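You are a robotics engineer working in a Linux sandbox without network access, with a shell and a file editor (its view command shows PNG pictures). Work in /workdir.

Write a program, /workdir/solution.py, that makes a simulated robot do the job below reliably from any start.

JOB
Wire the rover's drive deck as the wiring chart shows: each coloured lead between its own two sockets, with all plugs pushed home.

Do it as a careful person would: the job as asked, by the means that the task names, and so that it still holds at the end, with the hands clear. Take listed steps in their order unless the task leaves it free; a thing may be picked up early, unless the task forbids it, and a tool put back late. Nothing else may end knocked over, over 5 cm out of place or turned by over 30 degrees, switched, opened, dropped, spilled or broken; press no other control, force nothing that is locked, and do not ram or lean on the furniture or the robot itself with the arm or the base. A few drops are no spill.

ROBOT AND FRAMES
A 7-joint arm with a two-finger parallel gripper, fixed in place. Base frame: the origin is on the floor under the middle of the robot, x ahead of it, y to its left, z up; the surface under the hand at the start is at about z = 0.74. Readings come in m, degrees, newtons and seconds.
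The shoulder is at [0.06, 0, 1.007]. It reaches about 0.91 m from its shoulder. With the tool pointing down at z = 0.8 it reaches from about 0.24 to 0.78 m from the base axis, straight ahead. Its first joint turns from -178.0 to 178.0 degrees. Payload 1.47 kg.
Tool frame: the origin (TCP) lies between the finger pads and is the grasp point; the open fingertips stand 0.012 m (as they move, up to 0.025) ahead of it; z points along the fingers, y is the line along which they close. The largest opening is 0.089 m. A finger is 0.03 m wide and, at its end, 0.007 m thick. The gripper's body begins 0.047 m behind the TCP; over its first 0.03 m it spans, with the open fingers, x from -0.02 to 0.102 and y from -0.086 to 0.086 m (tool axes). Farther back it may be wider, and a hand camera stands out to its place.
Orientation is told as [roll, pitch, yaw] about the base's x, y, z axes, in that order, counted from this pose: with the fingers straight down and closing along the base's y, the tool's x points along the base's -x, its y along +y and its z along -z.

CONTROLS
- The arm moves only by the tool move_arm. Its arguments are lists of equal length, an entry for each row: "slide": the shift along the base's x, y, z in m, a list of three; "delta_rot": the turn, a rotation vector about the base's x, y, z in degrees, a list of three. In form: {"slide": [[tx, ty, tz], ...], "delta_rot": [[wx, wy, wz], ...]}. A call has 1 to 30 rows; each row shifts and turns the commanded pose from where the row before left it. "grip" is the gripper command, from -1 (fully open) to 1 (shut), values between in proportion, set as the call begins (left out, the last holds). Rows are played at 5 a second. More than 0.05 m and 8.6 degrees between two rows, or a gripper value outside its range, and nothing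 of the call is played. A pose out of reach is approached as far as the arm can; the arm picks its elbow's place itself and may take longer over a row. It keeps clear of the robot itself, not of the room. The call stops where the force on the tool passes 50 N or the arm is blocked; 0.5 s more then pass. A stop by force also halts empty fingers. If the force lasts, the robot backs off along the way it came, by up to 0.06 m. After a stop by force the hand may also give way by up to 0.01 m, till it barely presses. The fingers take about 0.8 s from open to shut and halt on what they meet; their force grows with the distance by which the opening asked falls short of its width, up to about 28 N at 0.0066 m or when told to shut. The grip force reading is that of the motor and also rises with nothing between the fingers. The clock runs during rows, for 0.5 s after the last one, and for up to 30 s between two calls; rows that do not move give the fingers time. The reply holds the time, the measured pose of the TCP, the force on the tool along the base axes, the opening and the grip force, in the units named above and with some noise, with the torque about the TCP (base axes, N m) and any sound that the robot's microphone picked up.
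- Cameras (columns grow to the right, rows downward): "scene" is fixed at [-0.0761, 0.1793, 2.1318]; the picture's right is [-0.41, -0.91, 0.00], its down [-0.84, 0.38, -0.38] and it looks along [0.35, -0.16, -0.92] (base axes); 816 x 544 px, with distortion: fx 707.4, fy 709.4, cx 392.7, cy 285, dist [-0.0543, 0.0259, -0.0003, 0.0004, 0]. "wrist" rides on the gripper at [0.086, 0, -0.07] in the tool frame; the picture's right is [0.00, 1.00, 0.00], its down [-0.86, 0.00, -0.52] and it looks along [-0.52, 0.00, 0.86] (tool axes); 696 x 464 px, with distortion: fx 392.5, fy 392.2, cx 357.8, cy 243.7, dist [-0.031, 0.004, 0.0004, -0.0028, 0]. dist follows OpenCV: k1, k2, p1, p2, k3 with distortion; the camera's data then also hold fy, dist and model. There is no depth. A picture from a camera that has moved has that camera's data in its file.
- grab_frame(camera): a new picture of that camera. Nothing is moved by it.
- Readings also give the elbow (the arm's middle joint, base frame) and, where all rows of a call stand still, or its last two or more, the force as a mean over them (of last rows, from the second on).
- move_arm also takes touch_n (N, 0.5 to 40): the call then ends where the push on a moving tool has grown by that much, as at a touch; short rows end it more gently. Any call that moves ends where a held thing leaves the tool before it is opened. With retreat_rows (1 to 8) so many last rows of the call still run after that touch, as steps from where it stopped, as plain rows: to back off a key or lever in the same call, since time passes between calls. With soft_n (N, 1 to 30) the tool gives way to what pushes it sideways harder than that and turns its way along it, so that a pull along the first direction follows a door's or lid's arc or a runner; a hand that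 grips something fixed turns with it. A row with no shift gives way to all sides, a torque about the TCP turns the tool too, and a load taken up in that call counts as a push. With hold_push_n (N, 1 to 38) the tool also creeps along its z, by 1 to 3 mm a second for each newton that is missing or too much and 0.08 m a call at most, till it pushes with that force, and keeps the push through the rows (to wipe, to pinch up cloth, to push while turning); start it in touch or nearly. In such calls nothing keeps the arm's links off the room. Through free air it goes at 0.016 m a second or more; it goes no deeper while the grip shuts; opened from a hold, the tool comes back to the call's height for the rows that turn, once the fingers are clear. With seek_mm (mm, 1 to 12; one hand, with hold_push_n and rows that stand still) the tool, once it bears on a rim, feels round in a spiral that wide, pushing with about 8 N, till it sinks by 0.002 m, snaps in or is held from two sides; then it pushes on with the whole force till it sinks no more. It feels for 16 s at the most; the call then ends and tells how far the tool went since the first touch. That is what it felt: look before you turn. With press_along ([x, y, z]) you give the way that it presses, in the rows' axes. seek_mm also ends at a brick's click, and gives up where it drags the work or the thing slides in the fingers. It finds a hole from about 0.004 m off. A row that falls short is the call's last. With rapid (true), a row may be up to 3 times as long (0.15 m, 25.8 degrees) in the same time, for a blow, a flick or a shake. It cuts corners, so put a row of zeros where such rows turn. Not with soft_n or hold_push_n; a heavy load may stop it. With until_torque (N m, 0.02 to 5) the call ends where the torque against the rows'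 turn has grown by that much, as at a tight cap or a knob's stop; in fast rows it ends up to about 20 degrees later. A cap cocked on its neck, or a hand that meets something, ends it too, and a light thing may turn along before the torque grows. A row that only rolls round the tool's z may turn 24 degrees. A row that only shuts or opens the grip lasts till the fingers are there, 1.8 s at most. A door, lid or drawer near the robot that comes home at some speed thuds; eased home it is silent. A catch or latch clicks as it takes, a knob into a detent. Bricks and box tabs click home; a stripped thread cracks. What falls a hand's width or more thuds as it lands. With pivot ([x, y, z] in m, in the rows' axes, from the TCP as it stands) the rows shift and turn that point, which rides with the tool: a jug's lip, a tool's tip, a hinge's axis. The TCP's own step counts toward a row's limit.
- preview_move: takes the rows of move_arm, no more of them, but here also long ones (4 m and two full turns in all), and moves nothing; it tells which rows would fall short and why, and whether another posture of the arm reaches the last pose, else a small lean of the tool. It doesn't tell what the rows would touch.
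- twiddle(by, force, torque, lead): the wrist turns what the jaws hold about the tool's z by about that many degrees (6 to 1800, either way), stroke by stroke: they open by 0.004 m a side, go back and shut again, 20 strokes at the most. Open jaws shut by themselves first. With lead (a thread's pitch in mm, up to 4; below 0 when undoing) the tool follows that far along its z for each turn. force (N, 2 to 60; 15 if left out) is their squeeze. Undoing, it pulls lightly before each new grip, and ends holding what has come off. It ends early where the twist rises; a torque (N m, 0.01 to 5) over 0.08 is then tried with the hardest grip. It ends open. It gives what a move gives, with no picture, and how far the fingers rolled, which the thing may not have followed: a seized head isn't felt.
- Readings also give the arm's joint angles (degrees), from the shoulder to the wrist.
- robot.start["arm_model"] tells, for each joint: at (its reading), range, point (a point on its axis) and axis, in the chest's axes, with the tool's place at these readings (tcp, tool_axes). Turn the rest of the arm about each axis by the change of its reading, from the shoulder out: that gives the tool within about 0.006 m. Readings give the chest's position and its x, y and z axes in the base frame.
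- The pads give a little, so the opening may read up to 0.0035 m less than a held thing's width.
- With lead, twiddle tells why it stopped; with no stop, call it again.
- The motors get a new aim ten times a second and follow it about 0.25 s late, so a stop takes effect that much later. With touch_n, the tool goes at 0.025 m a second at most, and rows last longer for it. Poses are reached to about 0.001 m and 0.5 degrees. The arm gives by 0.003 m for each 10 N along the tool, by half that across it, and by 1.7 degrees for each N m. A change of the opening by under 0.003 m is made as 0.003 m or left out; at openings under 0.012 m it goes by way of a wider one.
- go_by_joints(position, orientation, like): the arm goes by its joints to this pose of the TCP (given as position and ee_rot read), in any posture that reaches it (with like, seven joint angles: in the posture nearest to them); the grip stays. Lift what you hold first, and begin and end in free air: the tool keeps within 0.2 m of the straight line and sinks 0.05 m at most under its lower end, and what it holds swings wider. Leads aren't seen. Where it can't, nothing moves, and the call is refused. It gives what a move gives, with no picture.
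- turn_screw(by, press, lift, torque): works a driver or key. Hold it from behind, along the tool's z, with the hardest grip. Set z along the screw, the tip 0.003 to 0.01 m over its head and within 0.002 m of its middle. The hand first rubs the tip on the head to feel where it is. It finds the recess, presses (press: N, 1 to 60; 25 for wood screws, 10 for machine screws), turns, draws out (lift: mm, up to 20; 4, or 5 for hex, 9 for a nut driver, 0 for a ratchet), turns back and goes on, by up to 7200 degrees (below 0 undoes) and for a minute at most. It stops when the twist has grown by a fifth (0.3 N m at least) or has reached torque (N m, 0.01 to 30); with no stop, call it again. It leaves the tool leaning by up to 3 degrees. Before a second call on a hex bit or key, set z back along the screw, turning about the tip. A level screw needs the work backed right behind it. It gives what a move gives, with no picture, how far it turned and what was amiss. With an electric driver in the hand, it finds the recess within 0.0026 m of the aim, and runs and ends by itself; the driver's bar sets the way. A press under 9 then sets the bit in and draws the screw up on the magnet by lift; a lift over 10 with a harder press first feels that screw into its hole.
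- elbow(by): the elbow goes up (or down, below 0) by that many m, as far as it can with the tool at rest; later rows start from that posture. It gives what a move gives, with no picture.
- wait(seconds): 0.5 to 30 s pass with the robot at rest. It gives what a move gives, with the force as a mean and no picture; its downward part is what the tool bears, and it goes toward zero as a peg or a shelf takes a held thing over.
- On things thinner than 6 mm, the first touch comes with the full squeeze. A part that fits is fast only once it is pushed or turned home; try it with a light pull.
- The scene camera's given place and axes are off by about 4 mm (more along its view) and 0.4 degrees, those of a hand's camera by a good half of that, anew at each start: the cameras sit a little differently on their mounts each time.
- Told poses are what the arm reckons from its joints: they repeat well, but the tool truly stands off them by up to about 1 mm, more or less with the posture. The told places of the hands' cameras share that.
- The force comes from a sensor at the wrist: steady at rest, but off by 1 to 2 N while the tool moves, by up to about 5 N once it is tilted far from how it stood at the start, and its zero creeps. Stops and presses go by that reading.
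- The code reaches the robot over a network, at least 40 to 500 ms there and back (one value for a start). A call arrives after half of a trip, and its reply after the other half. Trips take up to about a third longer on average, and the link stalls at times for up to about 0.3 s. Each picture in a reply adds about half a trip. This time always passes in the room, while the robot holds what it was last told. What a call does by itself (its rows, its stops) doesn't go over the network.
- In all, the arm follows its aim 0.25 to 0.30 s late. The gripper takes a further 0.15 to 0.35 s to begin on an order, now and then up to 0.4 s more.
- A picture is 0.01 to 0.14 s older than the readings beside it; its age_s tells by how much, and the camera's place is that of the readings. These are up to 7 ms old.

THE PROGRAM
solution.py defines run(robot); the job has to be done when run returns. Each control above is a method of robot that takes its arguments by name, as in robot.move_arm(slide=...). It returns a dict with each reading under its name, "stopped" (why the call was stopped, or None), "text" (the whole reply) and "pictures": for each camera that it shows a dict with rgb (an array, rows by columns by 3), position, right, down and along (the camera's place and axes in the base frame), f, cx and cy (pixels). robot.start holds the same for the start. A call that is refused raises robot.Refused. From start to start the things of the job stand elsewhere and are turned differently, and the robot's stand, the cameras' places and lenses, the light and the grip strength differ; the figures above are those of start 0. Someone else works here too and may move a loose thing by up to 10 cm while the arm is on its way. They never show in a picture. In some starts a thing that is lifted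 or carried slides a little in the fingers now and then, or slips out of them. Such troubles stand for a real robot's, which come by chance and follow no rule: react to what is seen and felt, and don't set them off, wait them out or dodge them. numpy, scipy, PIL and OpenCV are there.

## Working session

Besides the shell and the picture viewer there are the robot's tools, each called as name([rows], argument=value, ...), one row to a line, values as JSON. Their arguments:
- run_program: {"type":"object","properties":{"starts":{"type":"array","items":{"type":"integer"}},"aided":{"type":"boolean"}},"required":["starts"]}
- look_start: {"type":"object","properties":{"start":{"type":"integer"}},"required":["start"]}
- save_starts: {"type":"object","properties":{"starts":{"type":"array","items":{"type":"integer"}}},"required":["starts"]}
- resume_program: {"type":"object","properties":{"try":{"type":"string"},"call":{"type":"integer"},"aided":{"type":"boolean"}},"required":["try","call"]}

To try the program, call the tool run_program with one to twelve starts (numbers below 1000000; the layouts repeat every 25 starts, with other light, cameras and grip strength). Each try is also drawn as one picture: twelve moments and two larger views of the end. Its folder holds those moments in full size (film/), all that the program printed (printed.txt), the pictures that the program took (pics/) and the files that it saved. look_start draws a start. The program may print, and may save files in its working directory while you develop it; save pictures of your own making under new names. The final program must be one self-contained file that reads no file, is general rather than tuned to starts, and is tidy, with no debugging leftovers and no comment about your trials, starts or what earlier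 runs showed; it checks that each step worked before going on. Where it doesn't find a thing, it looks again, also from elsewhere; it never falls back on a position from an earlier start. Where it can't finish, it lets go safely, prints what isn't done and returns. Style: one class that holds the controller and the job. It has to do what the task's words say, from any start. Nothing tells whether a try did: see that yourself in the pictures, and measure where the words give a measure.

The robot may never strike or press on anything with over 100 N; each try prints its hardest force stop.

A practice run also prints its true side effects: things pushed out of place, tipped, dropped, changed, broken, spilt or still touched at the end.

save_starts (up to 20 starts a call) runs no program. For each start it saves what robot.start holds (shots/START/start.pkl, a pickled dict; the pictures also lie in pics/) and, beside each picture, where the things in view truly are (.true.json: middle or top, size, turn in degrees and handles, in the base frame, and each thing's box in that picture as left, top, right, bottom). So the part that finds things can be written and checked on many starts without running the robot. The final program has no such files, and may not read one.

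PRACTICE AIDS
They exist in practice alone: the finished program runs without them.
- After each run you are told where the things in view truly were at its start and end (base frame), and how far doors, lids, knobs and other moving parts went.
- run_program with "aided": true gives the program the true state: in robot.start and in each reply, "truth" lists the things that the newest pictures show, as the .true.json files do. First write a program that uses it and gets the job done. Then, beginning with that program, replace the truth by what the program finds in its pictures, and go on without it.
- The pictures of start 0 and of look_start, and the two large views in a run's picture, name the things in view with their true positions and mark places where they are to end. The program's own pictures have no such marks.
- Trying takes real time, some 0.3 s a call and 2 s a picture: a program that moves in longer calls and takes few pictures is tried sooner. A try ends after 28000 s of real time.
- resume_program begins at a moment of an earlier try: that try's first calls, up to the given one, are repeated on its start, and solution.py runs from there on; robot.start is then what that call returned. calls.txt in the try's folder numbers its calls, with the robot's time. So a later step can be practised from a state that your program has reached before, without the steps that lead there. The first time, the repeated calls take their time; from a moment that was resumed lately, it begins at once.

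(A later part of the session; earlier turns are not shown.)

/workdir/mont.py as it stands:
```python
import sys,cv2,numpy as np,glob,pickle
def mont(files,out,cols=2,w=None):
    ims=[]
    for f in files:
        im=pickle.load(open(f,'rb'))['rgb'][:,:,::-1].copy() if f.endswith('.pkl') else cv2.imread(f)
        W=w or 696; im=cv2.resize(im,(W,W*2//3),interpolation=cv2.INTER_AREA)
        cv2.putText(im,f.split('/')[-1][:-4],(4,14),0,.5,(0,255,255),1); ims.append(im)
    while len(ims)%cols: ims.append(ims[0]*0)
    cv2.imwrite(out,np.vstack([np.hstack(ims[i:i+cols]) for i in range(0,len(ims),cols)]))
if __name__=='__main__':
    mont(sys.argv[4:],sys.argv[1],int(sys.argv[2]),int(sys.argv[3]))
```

run_program(starts=[161,162,163,164,166,168,170,171,180,182,185,199], aided=false)

```text
start 161: the program ran to its end; ended at 1018 s after 522 calls; force stops 0; side effects: none; picture: runs/045_start161/film.png
truly, at the start (base frame, m): red lead middle [0.46, 0.33, 0.744]; red plug middle [0.323, 0.327, 0.748], turned -89.0 degrees; red plug middle [0.597, 0.334, 0.748], turned -89.0 degrees; yellow lead middle [0.505, -0.389, 0.744]; yellow plug middle [0.37, -0.413, 0.748], turned -80.0 degrees; yellow plug middle [0.64, -0.366, 0.748], turned -80.0 degrees; blue lead middle [0.417, 0.376, 0.744]; blue plug middle [0.281, 0.364, 0.748], turned -85.0 degrees; blue plug middle [0.553, 0.388, 0.748], turned -85.0 degrees; white lead middle [0.482, 0.219, 0.744]; white plug middle [0.346, 0.203, 0.748], turned -84.0 degrees; white plug middle [0.618, 0.236, 0.748], turned -83.0 degrees; green lead middle [0.358, -0.26, 0.744]; green plug middle [0.223, -0.243, 0.748], turned -97.0 degrees; green plug middle [0.494, -0.276, 0.748], turned -97.0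 degrees; orange lead middle [0.372, 0.19, 0.746]
truly, at the end (base frame, m): red lead middle [0.412, 0.07, 0.856]; red plug middle [0.415, 0.014, 0.786], turned -12.0 degrees; red plug middle [0.405, 0.105, 0.786], turned 3.0 degrees; yellow lead middle [0.438, -0.023, 0.849]; yellow plug middle [0.415, -0.033, 0.786], turned 10.0 degrees; yellow plug middle [0.482, -0.062, 0.787], turned -110.0 degrees; blue lead middle [0.372, -0.139, 0.849]; blue plug middle [0.415, -0.08, 0.786], turned -134.0 degrees; blue plug middle [0.307, -0.172, 0.786], turned 131.0 degrees; white lead middle [0.442, -0.168, 0.857]; white plug middle [0.484, -0.173, 0.787], turned 38.0 degrees; white plug middle [0.415, -0.127, 0.786], turned -36.0 degrees; green lead middle [0.435, 0.048, 0.852]; green plug middle [0.483, 0.048, 0.786], turned 111.0 degrees; green plug middle [0.375, 0.014, 0.786], turned 152.0 degrees; orange lead middle [0.329, 0.009, 0.856]
16 of 16 plugs are home.

start 162: the program ran to its end; ended at 963 s after 476 calls; force stops 0; side effects: none; picture: runs/045_start162/film.png
truly, at the start (base frame, m): red lead middle [0.503, 0.151, 0.744]; red plug middle [0.373, 0.11, 0.748], turned -72.0 degrees; red plug middle [0.634, 0.193, 0.748], turned -73.0 degrees; yellow lead middle [0.42, -0.458, 0.744]; yellow plug middle [0.283, -0.457, 0.748], turned -90.0 degrees; yellow plug middle [0.557, -0.459, 0.748], turned -90.0 degrees; blue lead middle [0.436, 0.263, 0.744]; blue plug middle [0.301, 0.282, 0.748], turned -98.0 degrees; blue plug middle [0.572, 0.244, 0.748], turned -98.0 degrees; white lead middle [0.358, 0.125, 0.745]; white plug middle [0.224, 0.097, 0.748], turned -78.0 degrees; white plug middle [0.492, 0.15, 0.753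], turned -80.0 degrees; green lead middle [0.38, -0.302, 0.744]; green plug middle [0.244, -0.292, 0.748], turned -95.0 degrees; green plug middle [0.517, -0.312, 0.748], turned -95.0 degrees; orange lead middle [0.492, 0.162, 0.746]
truly, at the end (base frame, m): red lead middle [0.406, 0.023, 0.854]; red plug middle [0.405, 0.055, 0.786], turned 174.0 degrees; red plug middle [0.415, -0.037, 0.787], turned 172.0 degrees; yellow lead middle [0.442, -0.075, 0.85]; yellow plug middle [0.484, -0.112, 0.787], turned 75.0 degrees; yellow plug middle [0.415, -0.083, 0.786], turned -177.0 degrees; blue lead middle [0.367, -0.189, 0.85]; blue plug middle [0.415, -0.13, 0.786], turned 174.0 degrees; blue plug middle [0.307, -0.222, 0.786], turned 139.0 degrees; white lead middle [0.437, -0.219, 0.854]; white plug middle [0.483, -0.222, 0.786], turned 47.0 degrees; white plug middle [0.415, -0.177, 0.786], turned -42.0 degrees; green lead middle [0.438, -0.005, 0.852]; green plug middle [0.483, -0.002, 0.786], turned 120.0 degrees; green plug middle [0.375, -0.036, 0.786], turned 145.0 degrees; orange lead middle [0.329, -0.053, 0.855]
16 of 16 plugs are home.

start 163: the program ran to its end; ended at 855 s after 482 calls; force stops 0; side effects: none; picture: runs/045_start163/film.png
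truly, at the start (base frame, m): red lead middle [0.538, 0.351, 0.744]; red plug middle [0.402, 0.36, 0.748], turned -94.0 degrees; red plug middle [0.675, 0.341, 0.748], turned -94.0 degrees; yellow lead middle [0.584, -0.343, 0.744]; yellow plug middle [0.447, -0.335, 0.748], turned -94.0 degrees; yellow plug middle [0.72, -0.352, 0.748], turned -94.0 degrees; blue lead middle [0.527, 0.413, 0.744]; blue plug middle [0.39, 0.412, 0.748], turned -90.0 degrees; blue plug middle [0.664, 0.413, 0.748], turned -90.0 degrees; white lead middle [0.482, 0.228, 0.744]; white plug middle [0.345, 0.23, 0.748], turned -91.0 degrees; white plug middle [0.619, 0.226, 0.748], turned -91.0 degrees; green lead middle [0.483, -0.21, 0.744]; green plug middle [0.348, -0.187, 0.748], turned -101.0 degrees; green plug middle [0.618, -0.232, 0.748], turned -100.0 degrees; orange lead middle [0.5, 0.282, 0.744]
truly, at the end (base frame, m): red lead middle [0.519, 0.12, 0.855]; red plug middle [0.505, 0.155, 0.786], turned -175.0 degrees; red plug middle [0.515, 0.064, 0.787], turned 174.0 degrees; yellow lead middle [0.542, 0.028, 0.85]; yellow plug middle [0.515, 0.017, 0.786], turned 2.0 degrees; yellow plug middle [0.583, -0.012, 0.786], turned -137.0 degrees; blue lead middle [0.468, -0.098, 0.842]; blue plug middle [0.407, -0.123, 0.787], turned -137.0 degrees; blue plug middle [0.515, -0.03, 0.786], turned -4.0 degrees; white lead middle [0.543, -0.118, 0.856]; white plug middle [0.515, -0.077, 0.786], turned 141.0 degrees; white plug middle [0.583, -0.122, 0.786], turned -148.0 degrees; green lead middle [0.538, 0.087, 0.854]; green plug middle [0.475, 0.063, 0.787], turned -36.0 degrees; green plug middle [0.583, 0.098, 0.786], turned -36.0 degrees; orange lead middle [0.441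, 0.072, 0.855]
16 of 16 plugs are home.

start 164: the program ran to its end; ended at 934 s after 481 calls; force stops 0; side effects: none; picture: runs/045_start164/film.png
truly, at the start (base frame, m): red lead middle [0.379, 0.349, 0.744]; red plug middle [0.244, 0.366, 0.748], turned -97.0 degrees; red plug middle [0.515, 0.332, 0.748], turned -97.0 degrees; yellow lead middle [0.474, -0.379, 0.744]; yellow plug middle [0.337, -0.387, 0.748], turned -87.0 degrees; yellow plug middle [0.61, -0.373, 0.748], turned -89.0 degrees; blue lead middle [0.356, 0.397, 0.744]; blue plug middle [0.219, 0.401, 0.748], turned -92.0 degrees; blue plug middle [0.492, 0.392, 0.748], turned -92.0 degrees; white lead middle [0.367, 0.246, 0.744]; white plug middle [0.23, 0.25, 0.748], turned -91.0 degrees; white plug middle [0.503, 0.243, 0.748], turned -91.0 degrees; green lead middle [0.429, -0.21, 0.744]; green plug middle [0.293, -0.225, 0.748], turned -84.0 degrees; green plug middle [0.565, -0.195, 0.748], turned -84.0 degrees; orange lead middle [0.484, 0.312, 0.744]
truly, at the end (base frame, m): red lead middle [0.406, 0.123, 0.853]; red plug middle [0.415, 0.064, 0.786], turned -4.0 degrees; red plug middle [0.405, 0.155, 0.786], turned -6.0 degrees; yellow lead middle [0.442, 0.03, 0.847]; yellow plug middle [0.483, -0.012, 0.786], turned 29.0 degrees; yellow plug middle [0.415, 0.017, 0.786], turned -177.0 degrees; blue lead middle [0.368, -0.094, 0.845]; blue plug middle [0.415, -0.03, 0.786], turned 177.0 degrees; blue plug middle [0.307, -0.122, 0.786], turned 139.0 degrees; white lead middle [0.439, -0.118, 0.855]; white plug middle [0.415, -0.077, 0.786], turned 140.0 degrees; white plug middle [0.483, -0.122, 0.786], turned -135.0 degrees; green lead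 middle [0.434, 0.091, 0.856]; green plug middle [0.483, 0.098, 0.786], turned 121.0 degrees; green plug middle [0.375, 0.064, 0.786], turned 148.0 degrees; orange lead middle [0.327, 0.05, 0.854]
16 of 16 plugs are home.

start 166: the program ran to its end; ended at 874 s after 520 calls; force stops 0; side effects: none; picture: runs/045_start166/film.png
truly, at the start (base frame, m): red lead middle [0.479, 0.304, 0.744]; red plug middle [0.342, 0.301, 0.748], turned -89.0 degrees; red plug middle [0.616, 0.306, 0.748], turned -89.0 degrees; yellow lead middle [0.536, -0.401, 0.744]; yellow plug middle [0.4, -0.409, 0.748], turned -87.0 degrees; yellow plug middle [0.673, -0.395, 0.748], turned -87.0 degrees; blue lead middle [0.453, 0.399, 0.744]; blue plug middle [0.318, 0.42, 0.748], turned -99.0 degrees; blue plug middle [0.588, 0.377, 0.748], turned -99.0 degrees; white lead middle [0.428, 0.161, 0.744]; white plug middle [0.3, 0.121, 0.748], turned -63.0 degrees; white plug middle [0.561, 0.186, 0.748], turned -76.0 degrees; green lead middle [0.451, -0.262, 0.744]; green plug middle [0.314, -0.257, 0.748], turned -92.0 degrees; green plug middle [0.588, -0.267, 0.748], turned -92.0 degrees; orange lead middle [0.502, 0.243, 0.744]
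truly, at the end (base frame, m): red lead middle [0.466, 0.068, 0.857]; red plug middle [0.465, 0.014, 0.786], turned -12.0 degrees; red plug middle [0.455, 0.105, 0.786], turned -1.0 degrees; yellow lead middle [0.492, -0.024, 0.851]; yellow plug middle [0.465, -0.033, 0.786], turned 9.0 degrees; yellow plug middle [0.533, -0.062, 0.786], turned -142.0 degrees; blue lead middle [0.42, -0.145, 0.843]; blue plug middle [0.357, -0.172, 0.786], turned -46.0 degrees; blue plug middle [0.465, -0.08, 0.786], turned 3.0 degrees; white lead middle [0.491, -0.168, 0.856]; white plug middle [0.533, -0.172, 0.786], turned 41.0 degrees; white plug middle [0.465, -0.127, 0.786], turned -34.0 degrees; green lead middle [0.49, 0.031, 0.854]; green plug middle [0.533, 0.048, 0.786], turned 157.0 degrees; green plug middle [0.425, 0.014, 0.786], turned 137.0 degrees; orange lead middle [0.383, 0.005, 0.857]
16 of 16 plugs are home.

start 168: the program ran to its end; ended at 878 s after 517 calls; force stops 0; side effects: none; picture: runs/045_start168/film.png
truly, at the start (base frame, m): red lead middle [0.474, 0.216, 0.744]; red plug middle [0.339, 0.194, 0.748], turned -82.0 degrees; red plug middle [0.609, 0.236, 0.748], turned -85.0 degrees; yellow lead middle [0.372, -0.516, 0.744]; yellow plug middle [0.235, -0.512, 0.748], turned -92.0 degrees; yellow plug middle [0.508, -0.522, 0.748], turned -92.0 degrees; blue lead middle [0.389, 0.258, 0.744]; blue plug middle [0.519, 0.214, 0.748], turned -110.0 degrees; white lead middle [0.46, 0.091, 0.746]; white plug middle [0.326, 0.06, 0.748], turned -76.0 degrees; white plug middle [0.594, 0.115, 0.748], turned -81.0 degrees; green lead middle [0.403, -0.387, 0.744]; green plug middle [0.267, -0.401, 0.748], turned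 -84.0 degrees; green plug middle [0.539, -0.373, 0.748], turned -84.0 degrees; orange lead middle [0.405, 0.093, 0.744]; orange plug middle [0.275, 0.131, 0.748], turned -103.0 degrees
truly, at the end (base frame, m): red lead middle [0.431, -0.04, 0.849]; red plug middle [0.415, -0.086, 0.786], turned -43.0 degrees; red plug middle [0.405, 0.005, 0.786], turned -1.0 degrees; yellow lead middle [0.439, -0.126, 0.85]; yellow plug middle [0.483, -0.162, 0.786], turned 70.0 degrees; yellow plug middle [0.415, -0.134, 0.787], turned -170.0 degrees; blue lead middle [0.372, -0.243, 0.846]; blue plug middle [0.415, -0.18, 0.786], turned -147.0 degrees; blue plug middle [0.307, -0.272, 0.786], turned 132.0 degrees; white lead middle [0.449, -0.266, 0.858]; white plug middle [0.484, -0.273, 0.787], turned 44.0 degrees; white plug middle [0.415, -0.227, 0.786], turned -4.0 degrees; green lead middle [0.433, -0.053, 0.854]; green plug middle [0.375, -0.086, 0.786], turned -29.0 degrees; green plug middle [0.483, -0.052, 0.786], turned -67.0 degrees; orange lead middle [0.326, -0.101, 0.854]
16 of 16 plugs are home.

start 170: the program ran to its end; ended at 1002 s after 532 calls; force stops 1, the hardest at 61 N; side effects: none; picture: runs/045_start170/film.png
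truly, at the start (base frame, m): red lead middle [0.548, 0.341, 0.744]; red plug middle [0.412, 0.35, 0.748], turned -94.0 degrees; red plug middle [0.685, 0.332, 0.748], turned -94.0 degrees; yellow lead middle [0.553, -0.231, 0.744]; yellow plug middle [0.417, -0.214, 0.748], turned -97.0 degrees; yellow plug middle [0.688, -0.249, 0.748], turned -97.0 degrees; blue lead middle [0.586, 0.386, 0.744]; blue plug middle [0.449, 0.388, 0.748], turned -91.0 degrees; blue plug middle [0.723, 0.384, 0.748], turned -91.0 degrees; white lead middle [0.462, 0.21, 0.744]; white plug middle [0.331, 0.177, 0.748], turned -69.0 degrees; white plug middle [0.596, 0.234, 0.748], turned -77.0 degrees; green lead middle [0.459, -0.221, 0.744]; green plug middle [0.322, -0.224, 0.748], turned -89.0 degrees; green plug middle [0.595, -0.217, 0.748], turned -89.0 degrees; orange lead middle [0.471, 0.286, 0.744]
truly, at the end (base frame, m): red lead middle [0.499, 0.121, 0.856]; red plug middle [0.505, 0.155, 0.787], turned -86.0 degrees; red plug middle [0.515, 0.064, 0.787], turned 172.0 degrees; yellow lead middle [0.542, 0.028, 0.849]; yellow plug middle [0.583, -0.012, 0.786], turned 44.0 degrees; yellow plug middle [0.515, 0.017, 0.786], turned -177.0 degrees; blue lead middle [0.469, -0.092, 0.848]; blue plug middle [0.407, -0.122, 0.786], turned -48.0 degrees; blue plug middle [0.515, -0.03, 0.786], turned 10.0 degrees; white lead middle [0.539, -0.116, 0.854]; white plug middle [0.583, -0.122, 0.786], turned 35.0 degrees; white plug middle [0.515, -0.077, 0.786], turned -41.0 degrees; green lead middle [0.535, 0.109, 0.841]; green plug middle [0.475, 0.064, 0.786], turned -35.0 degrees; green plug middle [0.583, 0.098, 0.786], turned -123.0 degrees; orange lead middle [0.451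, 0.075, 0.853]
16 of 16 plugs are home.

start 171: the program ran to its end; ended at 879 s after 481 calls; force stops 0; side effects: none; picture: runs/045_start171/film.png
truly, at the start (base frame, m): red lead middle [0.453, 0.285, 0.744]; red plug middle [0.316, 0.287, 0.748], turned -91.0 degrees; red plug middle [0.59, 0.282, 0.748], turned -91.0 degrees; yellow lead middle [0.561, -0.374, 0.744]; yellow plug middle [0.431, -0.417, 0.748], turned -72.0 degrees; yellow plug middle [0.69, -0.331, 0.748], turned -72.0 degrees; blue lead middle [0.429, 0.378, 0.744]; blue plug middle [0.294, 0.4, 0.748], turned -100.0 degrees; blue plug middle [0.564, 0.355, 0.748], turned -100.0 degrees; white lead middle [0.425, 0.167, 0.744]; white plug middle [0.288, 0.174, 0.748], turned -93.0 degrees; white plug middle [0.561, 0.161, 0.748], turned -93.0 degrees; green lead middle [0.55, -0.286, 0.744]; green plug middle [0.414, -0.294, 0.748], turned -86.0 degrees; green plug middle [0.687, -0.277, 0.748], turned -86.0 degrees; orange lead middle [0.468, 0.203, 0.744]
truly, at the end (base frame, m): red lead middle [0.463, 0.068, 0.858]; red plug middle [0.455, 0.105, 0.786], turned 178.0 degrees; red plug middle [0.465, 0.014, 0.786], turned 164.0 degrees; yellow lead middle [0.492, -0.023, 0.849]; yellow plug middle [0.533, -0.062, 0.786], turned 67.0 degrees; yellow plug middle [0.465, -0.033, 0.786], turned 177.0 degrees; blue lead middle [0.424, -0.141, 0.847]; blue plug middle [0.465, -0.08, 0.786], turned -132.0 degrees; blue plug middle [0.357, -0.172, 0.786], turned 136.0 degrees; white lead middle [0.494, -0.172, 0.853]; white plug middle [0.465, -0.127, 0.786], turned 146.0 degrees; white plug middle [0.533, -0.172, 0.786], turned -140.0 degrees; green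 lead middle [0.484, 0.041, 0.856]; green plug middle [0.425, 0.014, 0.786], turned -43.0 degrees; green plug middle [0.533, 0.048, 0.786], turned -69.0 degrees; orange lead middle [0.377, 0.0, 0.854]
16 of 16 plugs are home.

start 180: the program ran to its end; ended at 909 s after 544 calls; force stops 0; side effects: none; picture: runs/045_start180/film.png
truly, at the start (base frame, m): red lead middle [0.478, 0.344, 0.744]; red plug middle [0.341, 0.35, 0.748], turned -93.0 degrees; red plug middle [0.614, 0.338, 0.748], turned -93.0 degrees; yellow lead middle [0.469, -0.349, 0.744]; yellow plug middle [0.332, -0.354, 0.748], turned -88.0 degrees; yellow plug middle [0.605, -0.345, 0.748], turned -88.0 degrees; blue lead middle [0.49, 0.455, 0.744]; blue plug middle [0.355, 0.435, 0.748], turned -82.0 degrees; blue plug middle [0.626, 0.474, 0.748], turned -82.0 degrees; white lead middle [0.503, 0.22, 0.744]; white plug middle [0.367, 0.209, 0.748], turned -85.0 degrees; white plug middle [0.639, 0.232, 0.748], turned -85.0 degrees; green lead middle [0.562, -0.25, 0.744]; green plug middle [0.43, -0.212, 0.748], turned -106.0 degrees; green plug middle [0.694, -0.287, 0.748], turned -103.0 degrees; orange lead middle [0.568, 0.248, 0.744]
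truly, at the end (base frame, m): red lead middle [0.482, 0.11, 0.813]; red plug middle [0.515, 0.064, 0.786], turned -5.0 degrees; red plug middle [0.505, 0.155, 0.786], turned 93.0 degrees; yellow lead middle [0.54, 0.029, 0.848]; yellow plug middle [0.583, -0.012, 0.786], turned 47.0 degrees; yellow plug middle [0.515, 0.017, 0.786], turned -177.0 degrees; blue lead middle [0.474, -0.09, 0.847]; blue plug middle [0.407, -0.122, 0.786], turned -48.0 degrees; blue plug middle [0.515, -0.03, 0.786], turned 55.0 degrees; white lead middle [0.538, -0.115, 0.856]; white plug middle [0.583, -0.122, 0.786], turned 32.0 degrees; white plug middle [0.515, -0.077, 0.786], turned -40.0 degrees; green lead middle [0.516, 0.108, 0.819]; green plug middle [0.583, 0.098, 0.787], turned 162.0 degrees; green plug middle [0.475, 0.064, 0.786], turned 146.0 degrees; orange lead middle [0.458, 0.082, 0.82]
16 of 16 plugs are home.

start 182: the program ran to its end; ended at 1054 s after 541 calls; force stops 0; side effects: none; picture: runs/045_start182/film.png
truly, at the start (base frame, m): red lead middle [0.606, 0.334, 0.744]; red plug middle [0.47, 0.32, 0.748], turned -84.0 degrees; red plug middle [0.742, 0.348, 0.748], turned -84.0 degrees; yellow lead middle [0.657, -0.376, 0.744]; yellow plug middle [0.525, -0.411, 0.748], turned -76.0 degrees; yellow plug middle [0.788, -0.336, 0.748], turned -73.0 degrees; blue lead middle [0.528, 0.37, 0.744]; blue plug middle [0.392, 0.368, 0.748], turned -89.0 degrees; blue plug middle [0.665, 0.372, 0.748], turned -89.0 degrees; white lead middle [0.547, 0.2, 0.744]; white plug middle [0.41, 0.201, 0.748], turned -90.0 degrees; white plug middle [0.683, 0.199, 0.748], turned -90.0 degrees; green lead middle [0.535, -0.273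, 0.744]; green plug middle [0.399, -0.255, 0.748], turned -97.0 degrees; green plug middle [0.67, -0.291, 0.748], turned -97.0 degrees; orange lead middle [0.614, 0.225, 0.744]
truly, at the end (base frame, m): red lead middle [0.576, 0.066, 0.853]; red plug middle [0.555, 0.105, 0.786], turned -169.0 degrees; red plug middle [0.565, 0.014, 0.786], turned 169.0 degrees; yellow lead middle [0.589, -0.024, 0.849]; yellow plug middle [0.633, -0.062, 0.786], turned 26.0 degrees; yellow plug middle [0.565, -0.033, 0.786], turned -168.0 degrees; blue lead middle [0.517, -0.141, 0.848]; blue plug middle [0.457, -0.172, 0.786], turned -37.0 degrees; blue plug middle [0.565, -0.08, 0.786], turned -10.0 degrees; white lead middle [0.599, -0.164, 0.858]; white plug middle [0.565, -0.127, 0.786], turned 150.0 degrees; white plug middle [0.633, -0.172, 0.786], turned 179.0 degrees; green lead middle [0.589, 0.029, 0.855]; green plug middle [0.633, 0.048, 0.786], turned 169.0 degrees; green plug middle [0.525, 0.014, 0.786], turned 138.0 degrees; orange lead middle [0.482, 0.005, 0.857]
16 of 16 plugs are home.

start 185: the program ran to its end; ended at 1066 s after 565 calls; force stops 0; side effects: none; picture: runs/045_start185/film.png
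truly, at the start (base frame, m): red lead middle [0.534, 0.334, 0.744]; red plug middle [0.398, 0.316, 0.748], turned -83.0 degrees; red plug middle [0.669, 0.351, 0.748], turned -83.0 degrees; yellow lead middle [0.538, -0.353, 0.744]; yellow plug middle [0.402, -0.368, 0.748], turned -87.0 degrees; yellow plug middle [0.674, -0.335, 0.748], turned -83.0 degrees; blue lead middle [0.422, 0.393, 0.744]; blue plug middle [0.285, 0.395, 0.748], turned -91.0 degrees; blue plug middle [0.559, 0.391, 0.748], turned -91.0 degrees; white lead middle [0.44, 0.188, 0.744]; white plug middle [0.303, 0.194, 0.748], turned -93.0 degrees; white plug middle [0.577, 0.182, 0.748], turned -93.0 degrees; green lead middle [0.453, -0.295, 0.744]; green plug middle [0.317, -0.306, 0.748], turned -86.0 degrees; green plug middle [0.59, -0.284, 0.748], turned -86.0 degrees; orange lead middle [0.534, 0.244, 0.744]
truly, at the end (base frame, m): red lead middle [0.455, 0.076, 0.852]; red plug middle [0.465, 0.014, 0.786], turned -11.0 degrees; red plug middle [0.455, 0.105, 0.786], turned -1.0 degrees; yellow lead middle [0.493, -0.02, 0.848]; yellow plug middle [0.465, -0.033, 0.786], turned -4.0 degrees; yellow plug middle [0.533, -0.062, 0.786], turned -141.0 degrees; blue lead middle [0.435, -0.146, 0.821]; blue plug middle [0.465, -0.08, 0.786], turned -133.0 degrees; blue plug middle [0.357, -0.172, 0.786], turned 136.0 degrees; white lead middle [0.49, -0.168, 0.849]; white plug middle [0.533, -0.172, 0.786], turned 28.0 degrees; white plug middle [0.465, -0.127, 0.786], turned -34.0 degrees; green lead middle [0.484, 0.052, 0.847]; green plug middle [0.425, 0.014, 0.787], turned -41.0 degrees; green plug middle [0.533, 0.048, 0.786], turned -159.0 degrees; orange lead middle [0.387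, 0.017, 0.856]
16 of 16 plugs are home.

start 199: the program ran to its end; ended at 863 s after 511 calls; force stops 0; side effects: none; picture: runs/045_start199/film.png
truly, at the start (base frame, m): red lead middle [0.536, 0.37, 0.744]; red plug middle [0.401, 0.39, 0.748], turned -98.0 degrees; red plug middle [0.671, 0.35, 0.748], turned -98.0 degrees; yellow lead middle [0.413, -0.299, 0.746]; yellow plug middle [0.277, -0.314, 0.748], turned -87.0 degrees; yellow plug middle [0.549, -0.281, 0.748], turned -84.0 degrees; blue lead middle [0.501, 0.425, 0.744]; blue plug middle [0.365, 0.442, 0.748], turned -97.0 degrees; blue plug middle [0.636, 0.408, 0.748], turned -97.0 degrees; white lead middle [0.414, 0.258, 0.744]; white plug middle [0.277, 0.25, 0.748], turned -86.0 degrees; white plug middle [0.55, 0.267, 0.748], turned -86.0 degrees; green lead middle [0.424, -0.162, 0.744]; green plug middle [0.287, -0.155, 0.748], turned -93.0 degrees; green plug middle [0.561, -0.169, 0.748], turned -93.0 degrees; orange lead middle [0.43, 0.317, 0.744]
truly, at the end (base frame, m): red lead middle [0.47, 0.165, 0.857]; red plug middle [0.455, 0.205, 0.786], turned -168.0 degrees; red plug middle [0.465, 0.114, 0.786], turned 168.0 degrees; yellow lead middle [0.493, 0.076, 0.849]; yellow plug middle [0.534, 0.038, 0.787], turned 81.0 degrees; yellow plug middle [0.465, 0.067, 0.786], turned 178.0 degrees; blue lead middle [0.417, -0.037, 0.851]; blue plug middle [0.357, -0.072, 0.786], turned -29.0 degrees; blue plug middle [0.465, 0.02, 0.786], turned 18.0 degrees; white lead middle [0.491, -0.069, 0.855]; white plug middle [0.465, -0.027, 0.786], turned 146.0 degrees; white plug middle [0.533, -0.072, 0.786], turned -127.0 degrees; green lead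 middle [0.484, 0.129, 0.854]; green plug middle [0.425, 0.114, 0.787], turned 5.0 degrees; green plug middle [0.533, 0.148, 0.786], turned 17.0 degrees; orange lead middle [0.385, 0.112, 0.858]
16 of 16 plugs are home.
```

```bash
cd /workdir; cmp solution.py old/final_c.py && echo same; F=""; for s in 161 162 163 164 166 168 170 171 180 182 185 199; do f=$(ls runs/045_start$s/pics/*wrist.png | tail -2 | head -1); F="$F $f"; done; echo $F; set -- $F; python3 mont.py v/a.png 3 696 $1 $2 $3 $4 $5 $6; python3 mont.py v/b.png 3 696 $7 $8 $9 ${10} ${11} ${12}; ls runs/045_start170; cat runs/045_start170/printed.txt; head -5 runs/045_start170/calls.txt; grep -n -i "stop\|force" runs/045_start170/calls.txt | head
```

```text
same
runs/045_start161/pics/576_wrist.png runs/045_start162/pics/526_wrist.png runs/045_start163/pics/528_wrist.png runs/045_start164/pics/532_wrist.png runs/045_start166/pics/569_wrist.png runs/045_start168/pics/566_wrist.png runs/045_start170/pics/583_wrist.png runs/045_start171/pics/528_wrist.png runs/045_start180/pics/594_wrist.png runs/045_start182/pics/593_wrist.png runs/045_start185/pics/618_wrist.png runs/045_start199/pics/558_wrist.png
calls.txt
film
film.png
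pics
printed.txt
solution.py
16 of 16 plugs are home.
1 3.3 s go_by_joints
2 3.5 s grab_frame
3 5.5 s move_arm
4 5.7 s grab_frame
5 8.6 s move_arm
```

View /workdir/v/a.png

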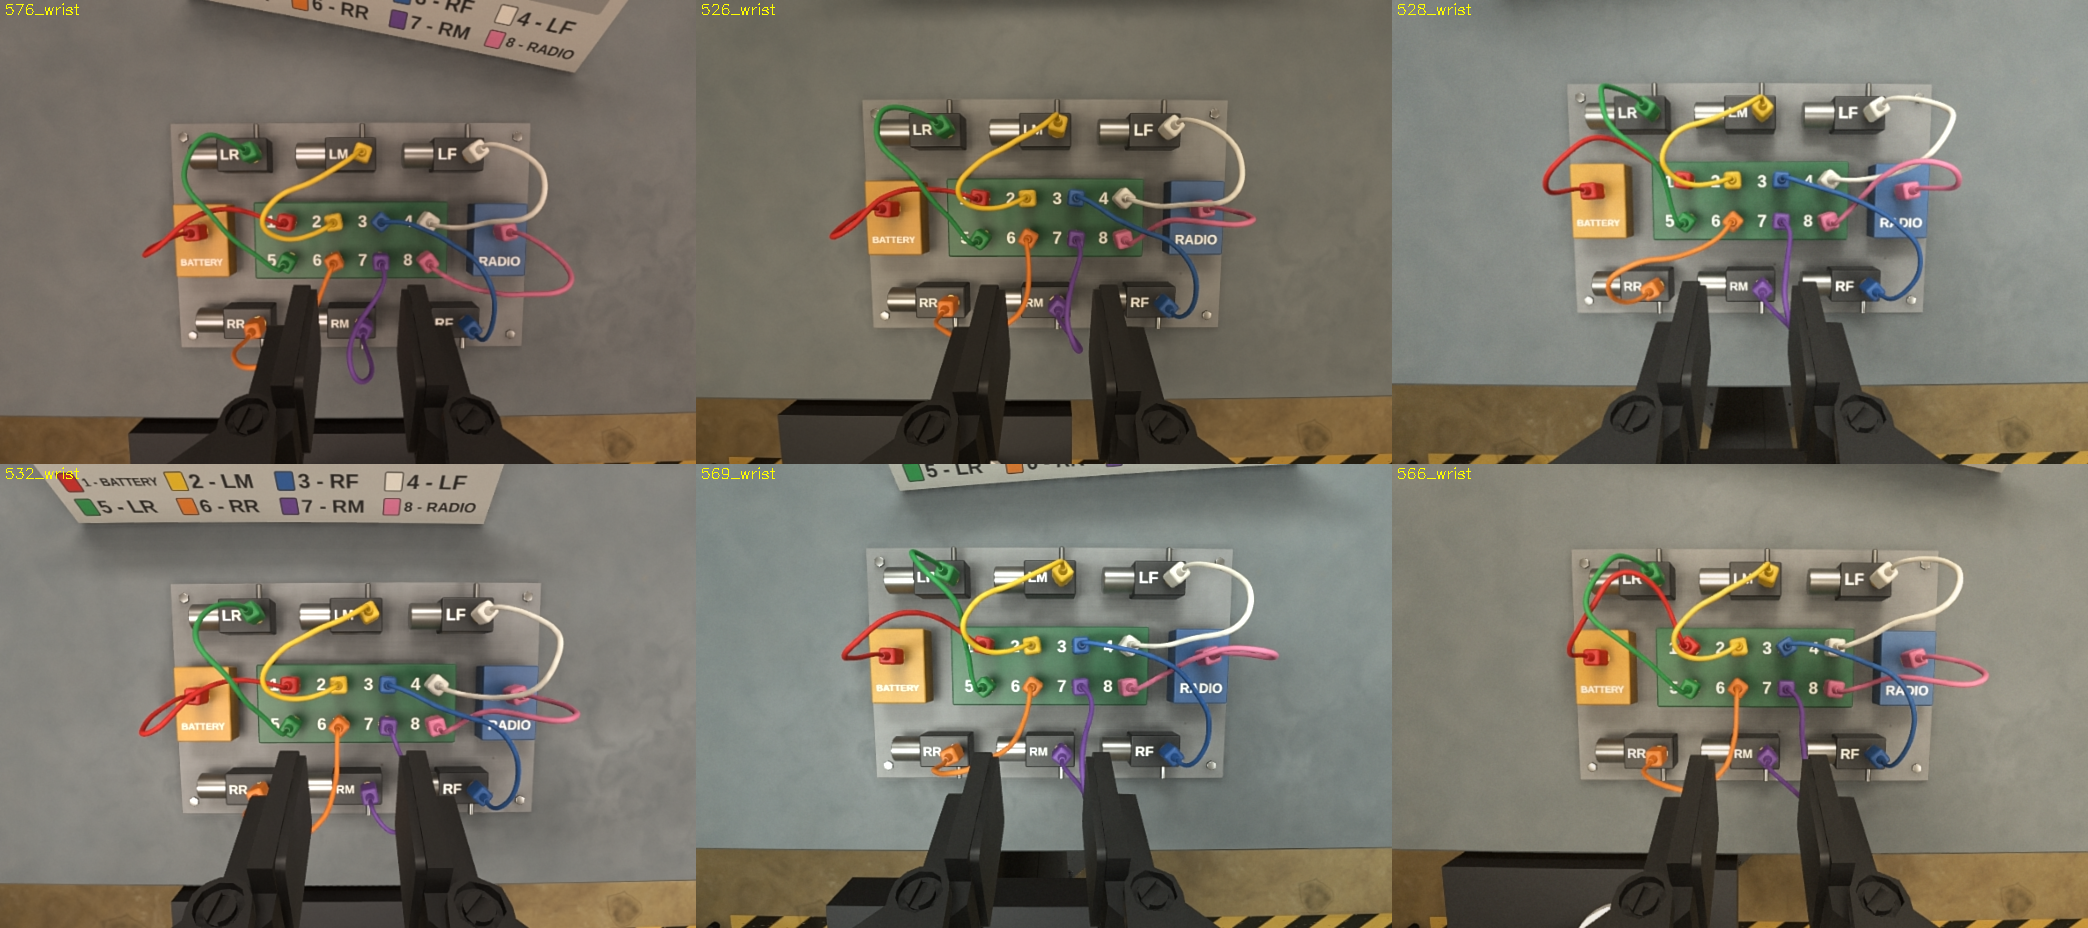

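View /workdir/v/b.png

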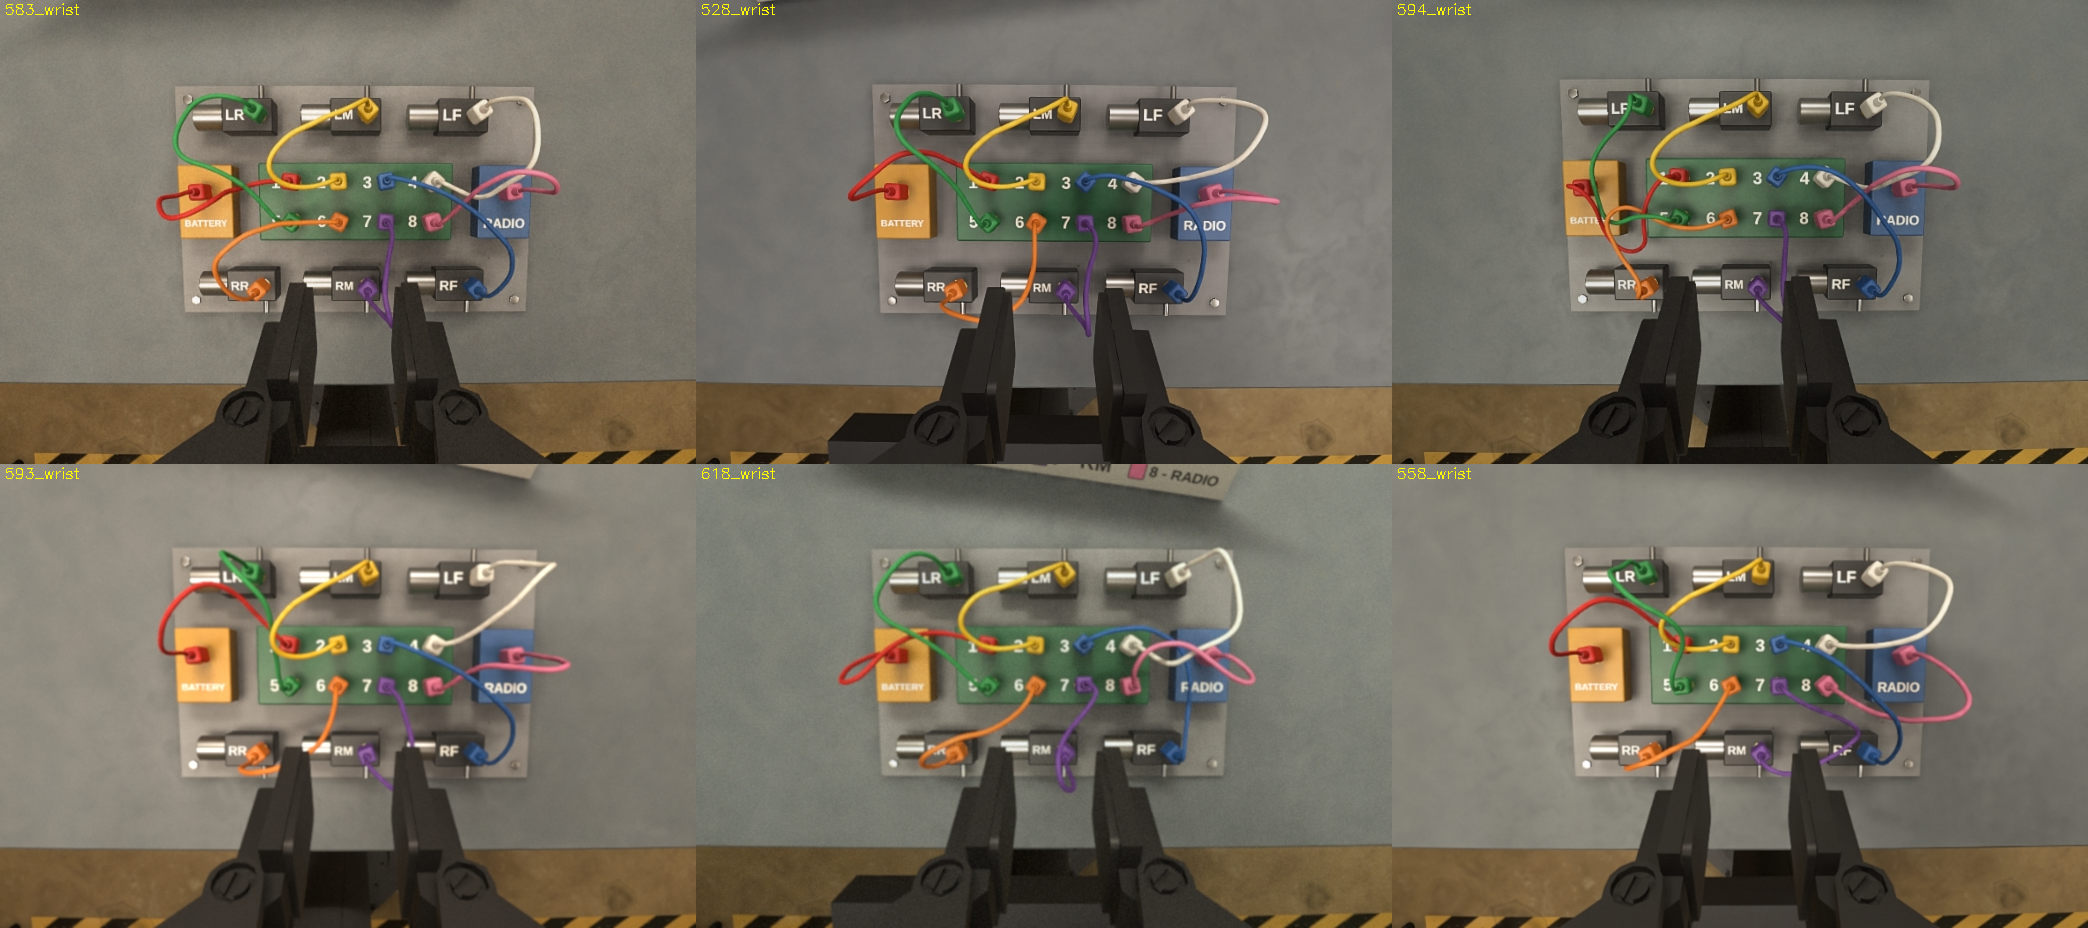

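```bash
cd /workdir; cat t_pat.py; for s in 161 162 163 164 166 168 170 171 180 182 185 199; do echo "== $s"; python3 t_pat.py 045_start$s | cut -c1-900; done 2>&1 | head -80; python3 - <<'E'
import glob,cv2,numpy as np
T=[]
for s in (161,162,163,164,166,168,170,171,180,182,185,199):
    f=sorted(glob.glob(f'runs/045_start{s}/pics/*wrist.png'))[-1]
    im=cv2.imread(f)[20:400,170:560]
    im=cv2.resize(im,None,fx=1.3,fy=1.3,interpolation=cv2.INTER_CUBIC); cv2.putText(im,str(s),(5,20),0,.7,(0,255,255),2); T.append(im)
cv2.imwrite('v/c.png',np.vstack([np.hstack(T[i:i+4]) for i in (0,4,8)]))
E
```

```text
import sys
L=[l.split() for l in open(f'runs/{sys.argv[1]}/calls.txt') if l[0].isdigit()]
t0=0; line=''
for n,t,_,name,*rest in L:
    d=float(t)-t0; t0=float(t)
    if name=='go_by_joints': print(line); line=f'{n}@{t}: J'
    elif name=='grab_frame': line+=' PIC'
    elif name=='preview_move': line+=' p'
    else: line+=f' {"w" if name=="wait" else ""}{d:.1f}'
    if rest: line+=str(rest)
print(line)
== 161

1@3.7: J PIC 2.0 PIC 3.1 PIC 3.4 PIC 4.3 PIC 4.4 PIC 3.3 PIC 2.4
16@31.0: J PIC
18@35.0: J PIC
20@41.0: J PIC p p p 4.5 PIC p 1.9 PIC p 1.5 2.3 1.4 1.3 p 6.9 6.9 2.2 PIC 1.5 1.6 7.7 2.2 1.7 1.9 1.2 1.5 2.3 1.8 2.8 1.3 1.6 2.3 1.7 2.3 1.4 2.1
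58@116.5: J PIC p p p 4.4 PIC p 2.0 PIC p 1.5 2.3 1.6 1.4 p 6.9 6.9 2.2 PIC 1.5 1.7 5.2 2.2 1.8 1.9 1.4 2.1
86@173.2: J PIC p p p 4.3 PIC p 1.8 PIC p 1.5 2.3 1.6 1.3 p 7.4 3.9 PIC 1.5 1.6 2.3 1.9 2.0 2.4 2.3 2.2 1.7 2.3 1.5 2.1
117@230.6: J PIC p p p 3.5 PIC p 1.9 PIC p 1.5 2.2 1.7 1.4 p 7.9 3.6 PIC 1.5 1.7 4.4 2.4 1.7 1.9 1.5 2.0
144@281.8: J PIC p p p 4.2 PIC p 2.1 PIC p 1.7 2.2 1.5 1.2 p 7.4 3.4 PIC 1.5 1.6 4.4 2.3 1.8 1.4 1.5 2.1
171@335.7: J PIC p p p 5.4 PIC p 2.0 PIC p 1.5 2.2 1.5 1.3 p 6.9 3.6 PIC 1.5 1.7 4.7 2.3 1.7 2.1 1.4 2.1
198@387.9: J PIC p p p 4.2 PIC p 1.9 PIC p 1.4 2.3 1.4 1.5 p 7.0 4.1 PIC 1.5 1.7 8.9 1.7 2.0 1.3 1.4 2.3 1.7 2.1 1.4 2.2
229@447.1: J PIC p p p 4.5 PIC p 1.9 PIC p 1.6 2.3 1.5 1.4 p 7.0 6.7 PIC 1.5 1.7 2.3 1.8 3.1 2.1 2.2 2.3 1.7 2.3 1.5 2.0
260@508.3: J PIC p 2.7 PIC p 1.7 PIC p p 1.7 2.4 2.1 3.0 1.4 p 2.6 PIC p 2.0 PIC p p 1.7 2.2 2.1 3.0 1.4 p 2.7 PIC p 1.9 PIC p 1.5 2.3 1.6 1.3 p 3.2 PIC 1.5 1.6 5.2 1.7 2.0 1.2 1.5 2.3 1.7 2.0 1.5 6.2 1.7
315@598.8: J PIC p 2.7 PIC p 1.7 PIC p p 1.6 2.3 2.0 3.0 1.7 p 4.4 PIC p 2.0 PIC p 1.4 2.3 1.5 1.4 p 5.1 PIC 1.5 1.7 17.9 2.0 2.3 1.7 1.9 1.5 5.9 1.8
354@680.4: J PIC p 2.5 PIC p 1.9 PIC p 1.5 2.3 1.6 1.3 p 3.5 PIC 2.3 1.6 10.7 1.7 2.0 1.2 1.5 2.3 1.7 1.8 1.5 5.9 1.7
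383@739.7: J PIC p 2.9 PIC p 1.9 PIC p 1.5 2.2 1.7 1.3 p 4.3 PIC 1.4 1.7 5.5 1.6 1.5 1.3 1.7 2.2 1.7 2.3 1.4 6.7 1.7
412@794.7: J PIC p 2.6 PIC p 1.9 PIC p 2.3 2.3 1.7 1.2 p 5.0 PIC 1.5 1.7 5.9 2.2 1.7 1.9 1.5 6.0 1.6
437@843.4: J PIC p 2.9 PIC p 2.6 PIC p 1.6 2.2 1.5 1.3 p 4.6 PIC 1.5 1.7 17.7 2.0 2.3 2.3 1.7 2.2 2.3 1.7 1.9 1.4 6.0 1.7
467@913.9: J PIC p 2.9 PIC p 1.9 PIC p 1.4 2.3 1.6 1.3 p 3.5 PIC 1.5 1.7 5.3 2.3 1.6 1.9 1.5 6.0 1.6
492@960.2: J PIC p 2.7 PIC p 1.8 PIC p 1.5 2.3 1.6 1.3 p 3.9 PIC 1.5 1.6 8.3 2.3 1.7 2.1 1.4 5.9 1.7
517@1010.4: J PIC
519@1014.1: J PIC
521@1017.5: J PIC
== 162

1@3.6: J PIC 1.9 PIC 3.0 PIC 3.4 PIC 4.3 PIC 4.3 PIC 3.2 PIC 2.3
16@32.0: J PIC
18@36.9: J PIC
20@43.5: J PIC
22@47.9: J PIC p 5.5 PIC p 2.2 PIC p 1.7 2.3 1.6 1.3 p 7.8 4.6 PIC 1.5 1.7 17.6 2.2 2.3 2.3 1.5 2.3 2.2 2.3 1.7 2.3 1.4 1.5 2.4 1.7 1.9 1.4 2.3
58@135.3: J PIC p p p 5.0 PIC p 1.9 PIC p 1.4 2.3 1.7 1.3 p 7.7 3.1 PIC 2.3 1.7 4.9 1.7 1.5 1.4 1.5 2.3 2.1 2.3 1.6 2.2
89@194.0: J PIC p p p 4.2 PIC p 2.5 PIC p 1.7 2.3 1.8 1.2 p 7.5 3.4 PIC 1.5 1.7 4.9 2.3 1.8 2.0 1.5 2.2
116@250.8: J PIC p p p 4.5 PIC p 2.1 PIC p 1.5 2.3 1.7 1.3 p 7.2 4.1 PIC 1.7 1.7 5.7 1.7 2.0 1.3 1.7 2.4 1.7 1.9 1.5 2.2
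147@310.9: J PIC p p p 4.1 PIC p 2.0 PIC p 1.5 2.3 1.7 1.3 p 7.6 3.9 PIC 2.3 1.7 4.8 2.4 1.7 2.0 1.5 2.1
174@362.7: J PIC p p p 4.4 PIC p 2.9 PIC p 1.5 2.3 1.7 1.3 p 7.9 3.7 PIC 1.6 1.7 17.8 2.1 2.3 2.3 1.5 2.3 2.3 1.8 2.0 1.5 2.1
206@438.6: J PIC p p p 5.3 PIC p 2.0 PIC p 1.5 2.3 1.7 2.2 p 7.7 4.1 PIC 1.5 1.7 6.0 2.4 1.7 2.8 1.5 2.1
233@494.1: J PIC p p p 4.6 PIC p 1.9 PIC p 1.8 2.3 1.8 1.2 p 6.9 2.5 PIC 1.6 1.6 2.4 1.9 2.1 1.9 2.3 2.3 1.7 2.1 1.5 2.1
264@551.0: J PIC p 2.5 PIC p 1.7 PIC p 1.5 2.3 1.5 1.4 p 3.3 PIC 1.6 1.7 7.3 2.4 1.8 2.0 1.5 6.4 1.7 1.4
290@601.9: J PIC p 2.7 PIC p 1.9 PIC p 1.5 2.3 1.7 1.3 p 4.6 PIC 1.5 1.7 11.4 2.3 1.9 2.0 1.6 6.1 1.7
315@656.5: J PIC p 3.4 PIC p 2.7 PIC p 1.6 2.4 1.5 1.3 p 3.1 PIC 1.5 1.7 4.8 2.5 1.7 1.9 1.5 6.1 1.8
340@704.7: J PIC p 2.7 PIC p 2.7 PIC p 2.3 2.4 1.7 1.4 p 4.9 PIC 1.6 1.6 6.0 2.4 1.7 1.9 1.6 6.0 1.7
365@755.9: J PIC p 2.9 PIC p 1.9 PIC p 1.5 2.3 1.8 1.3 p 5.1 PIC 1.5 1.7 4.6 2.3 1.9 1.9 1.6 6.0 1.7
390@803.5: J PIC p 2.7 PIC p 2.1 PIC p 1.5 2.3 1.5 1.3 p 3.6 PIC 1.6 1.7 6.1 2.3 1.7 1.9 1.5 6.0 1.7
415@851.3: J PIC p 2.9 PIC p 2.0 PIC p 1.5 2.3 1.8 1.5 p 3.6 PIC 1.6 1.7 4.3 2.3 1.8 1.9 1.5 6.0 1.8
440@898.1: J PIC p 2.7 PIC p 2.0 PIC p 1.6 2.4 1.7 1.2 p 3.8 PIC 1.5 1.7 2.3 1.9 2.6 2.2 2.3 1.3 2.3 1.8 2.0 1.5 6.0 1.7
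470@954.3: J PIC 3.5 PIC
474@962.3: J PIC
== 163

1@3.4: J PIC 1.7 PIC 2.7 PIC 3.0 PIC 3.9 PIC 4.0 PIC 3.0 PIC 2.0
16@26.5: J PIC
18@30.1: J PIC
20@34.0: J PIC p p p 4.2 PIC p 1.9 PIC p 1.3 2.0 1.3 1.1 p 6.7 2.5 PIC 1.1 1.5 17.5 1.8 2.1 2.1 1.4 1.7 1.4 1.8
49@92.3: J PIC p p p 5.1 PIC p 1.7 PIC p 1.2 2.1 1.2 1.1 p 6.7 6.7 2.0 PIC 1.2 1.5 4.4 2.0 1.5 1.7 1.2 1.9
77@139.8: J PIC p p p 4.3 PIC p 1.8 PIC p 1.2 2.1 1.3 1.0 p 6.7 3.2 PIC 1.2 1.4 16.1 2.0 1.5 1.5 1.2 1.9
104@198.5: J PIC p p p 4.4 PIC p 1.7 PIC p 1.3 2.1 1.3 1.0 p 6.8 4.3 PIC 1.1 1.5 8.5 1.5 1.2 1.1 1.3 2.0 1.5 1.7 1.2 1.9
135@252.8: J PIC p p p 4.3 PIC p 1.8 PIC p 1.4 2.1 1.4 1.1 p 6.8 2.9 PIC 1.2 1.5 5.7 2.1 1.4 1.7 1.3 1.9
162@295.8: J PIC
164@300.4: J PIC p 5.0 PIC p 1.7 PIC p 1.3 2.0 1.2 1.1 p 7.0 3.2 PIC 1.2 1.4 4.2 2.1 1.4 1.7 1.3 1.8
189@342.2: J PIC p p p 4.4 PIC p 1.7 PIC p 1.4 2.1 1.3 1.2 p 6.7 2.2 PIC 1.2 1.5 2.0 1.7 2.2 1.3 1.9 2.0 2.1 1.4 1.7 1.3 1.8
221@390.2: J PIC p p p 3.9 PIC p 1.8 PIC p 1.2 2.9 2.3 2.6 1.3 1.3 2.2
239@414.4: J PIC p p p 4.3 PIC p 1.8 PIC p 2.1 2.0 1.5 1.0 p 6.7 2.6 PIC 1.1 1.5 2.0 1.7 1.8 1.3 1.6 7.0 2.1 1.4 1.7 1.3 1.8
271@469.3: J PIC p 2.8 PIC p 1.7 PIC p 1.3 2.1 1.4 1.1 p 3.3 PIC 1.1 1.5 7.4 2.1 1.4 1.7 1.3 5.9 1.5
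296@513.4: J PIC p 6.7 PIC p 5.8 PIC p 1.5 2.1 1.5 1.0 p 4.3 PIC 1.2 1.4 11.1 2.0 1.3 2.1 1.4 1.7 1.2 5.8 2.3
323@574.2: J PIC p 2.5 PIC p 2.2 PIC p 1.2 2.1 1.2 1.1 p 3.7 PIC 1.1 1.5 9.3 2.1 1.4 1.7 1.3 5.8 1.4
348@619.8: J PIC p 3.3 PIC p 1.6 PIC p 1.3 2.0 1.5 1.2 1.7 1.7 1.6 1.1 p 5.2 PIC 1.2 1.5 8.0 2.1 1.5 1.6 1.3 5.8 1.4
377@672.7: J PIC p 2.3 PIC p 1.5 PIC p 1.3 2.1 1.4 1.1 p 3.9 PIC 1.1 1.5 4.7 2.0 1.5 1.6 1.4 5.8 1.5
402@712.0: J PIC p 3.1 PIC p 1.8 PIC p 1.4 2.1 1.5 1.0 p 3.6 PIC 1.2 1.4 16.8 2.1 1.4 1.7 1.3 5.8 1.4
427@765.9: J PIC p 3.1 PIC p 1.7 PIC p 1.2 2.1 1.4 1.1 p 3.5 PIC 1.1 1.5 4.4 2.1 1.5 1.6 1.3 5.8 1.5
452@805.9: J PIC p 2.3 PIC p 1.6 PIC p 1.2 2.1 1.2 1.1 p 3.5 PIC 1.1 1.5 7.5 2.1 1.6 1.7 1.3 5.7 1.5
477@849.0: J PIC
479@851.8: J PIC
481@854.7: J PIC
== 164

1@3.7: J PIC
3@6.3: J PIC 2.0 PIC 2.8 PIC 3.3 PIC 4.3 PIC 4.3 PIC 3.3 PIC 2.3
18@34.5: J PIC
20@39.2: J PIC
```

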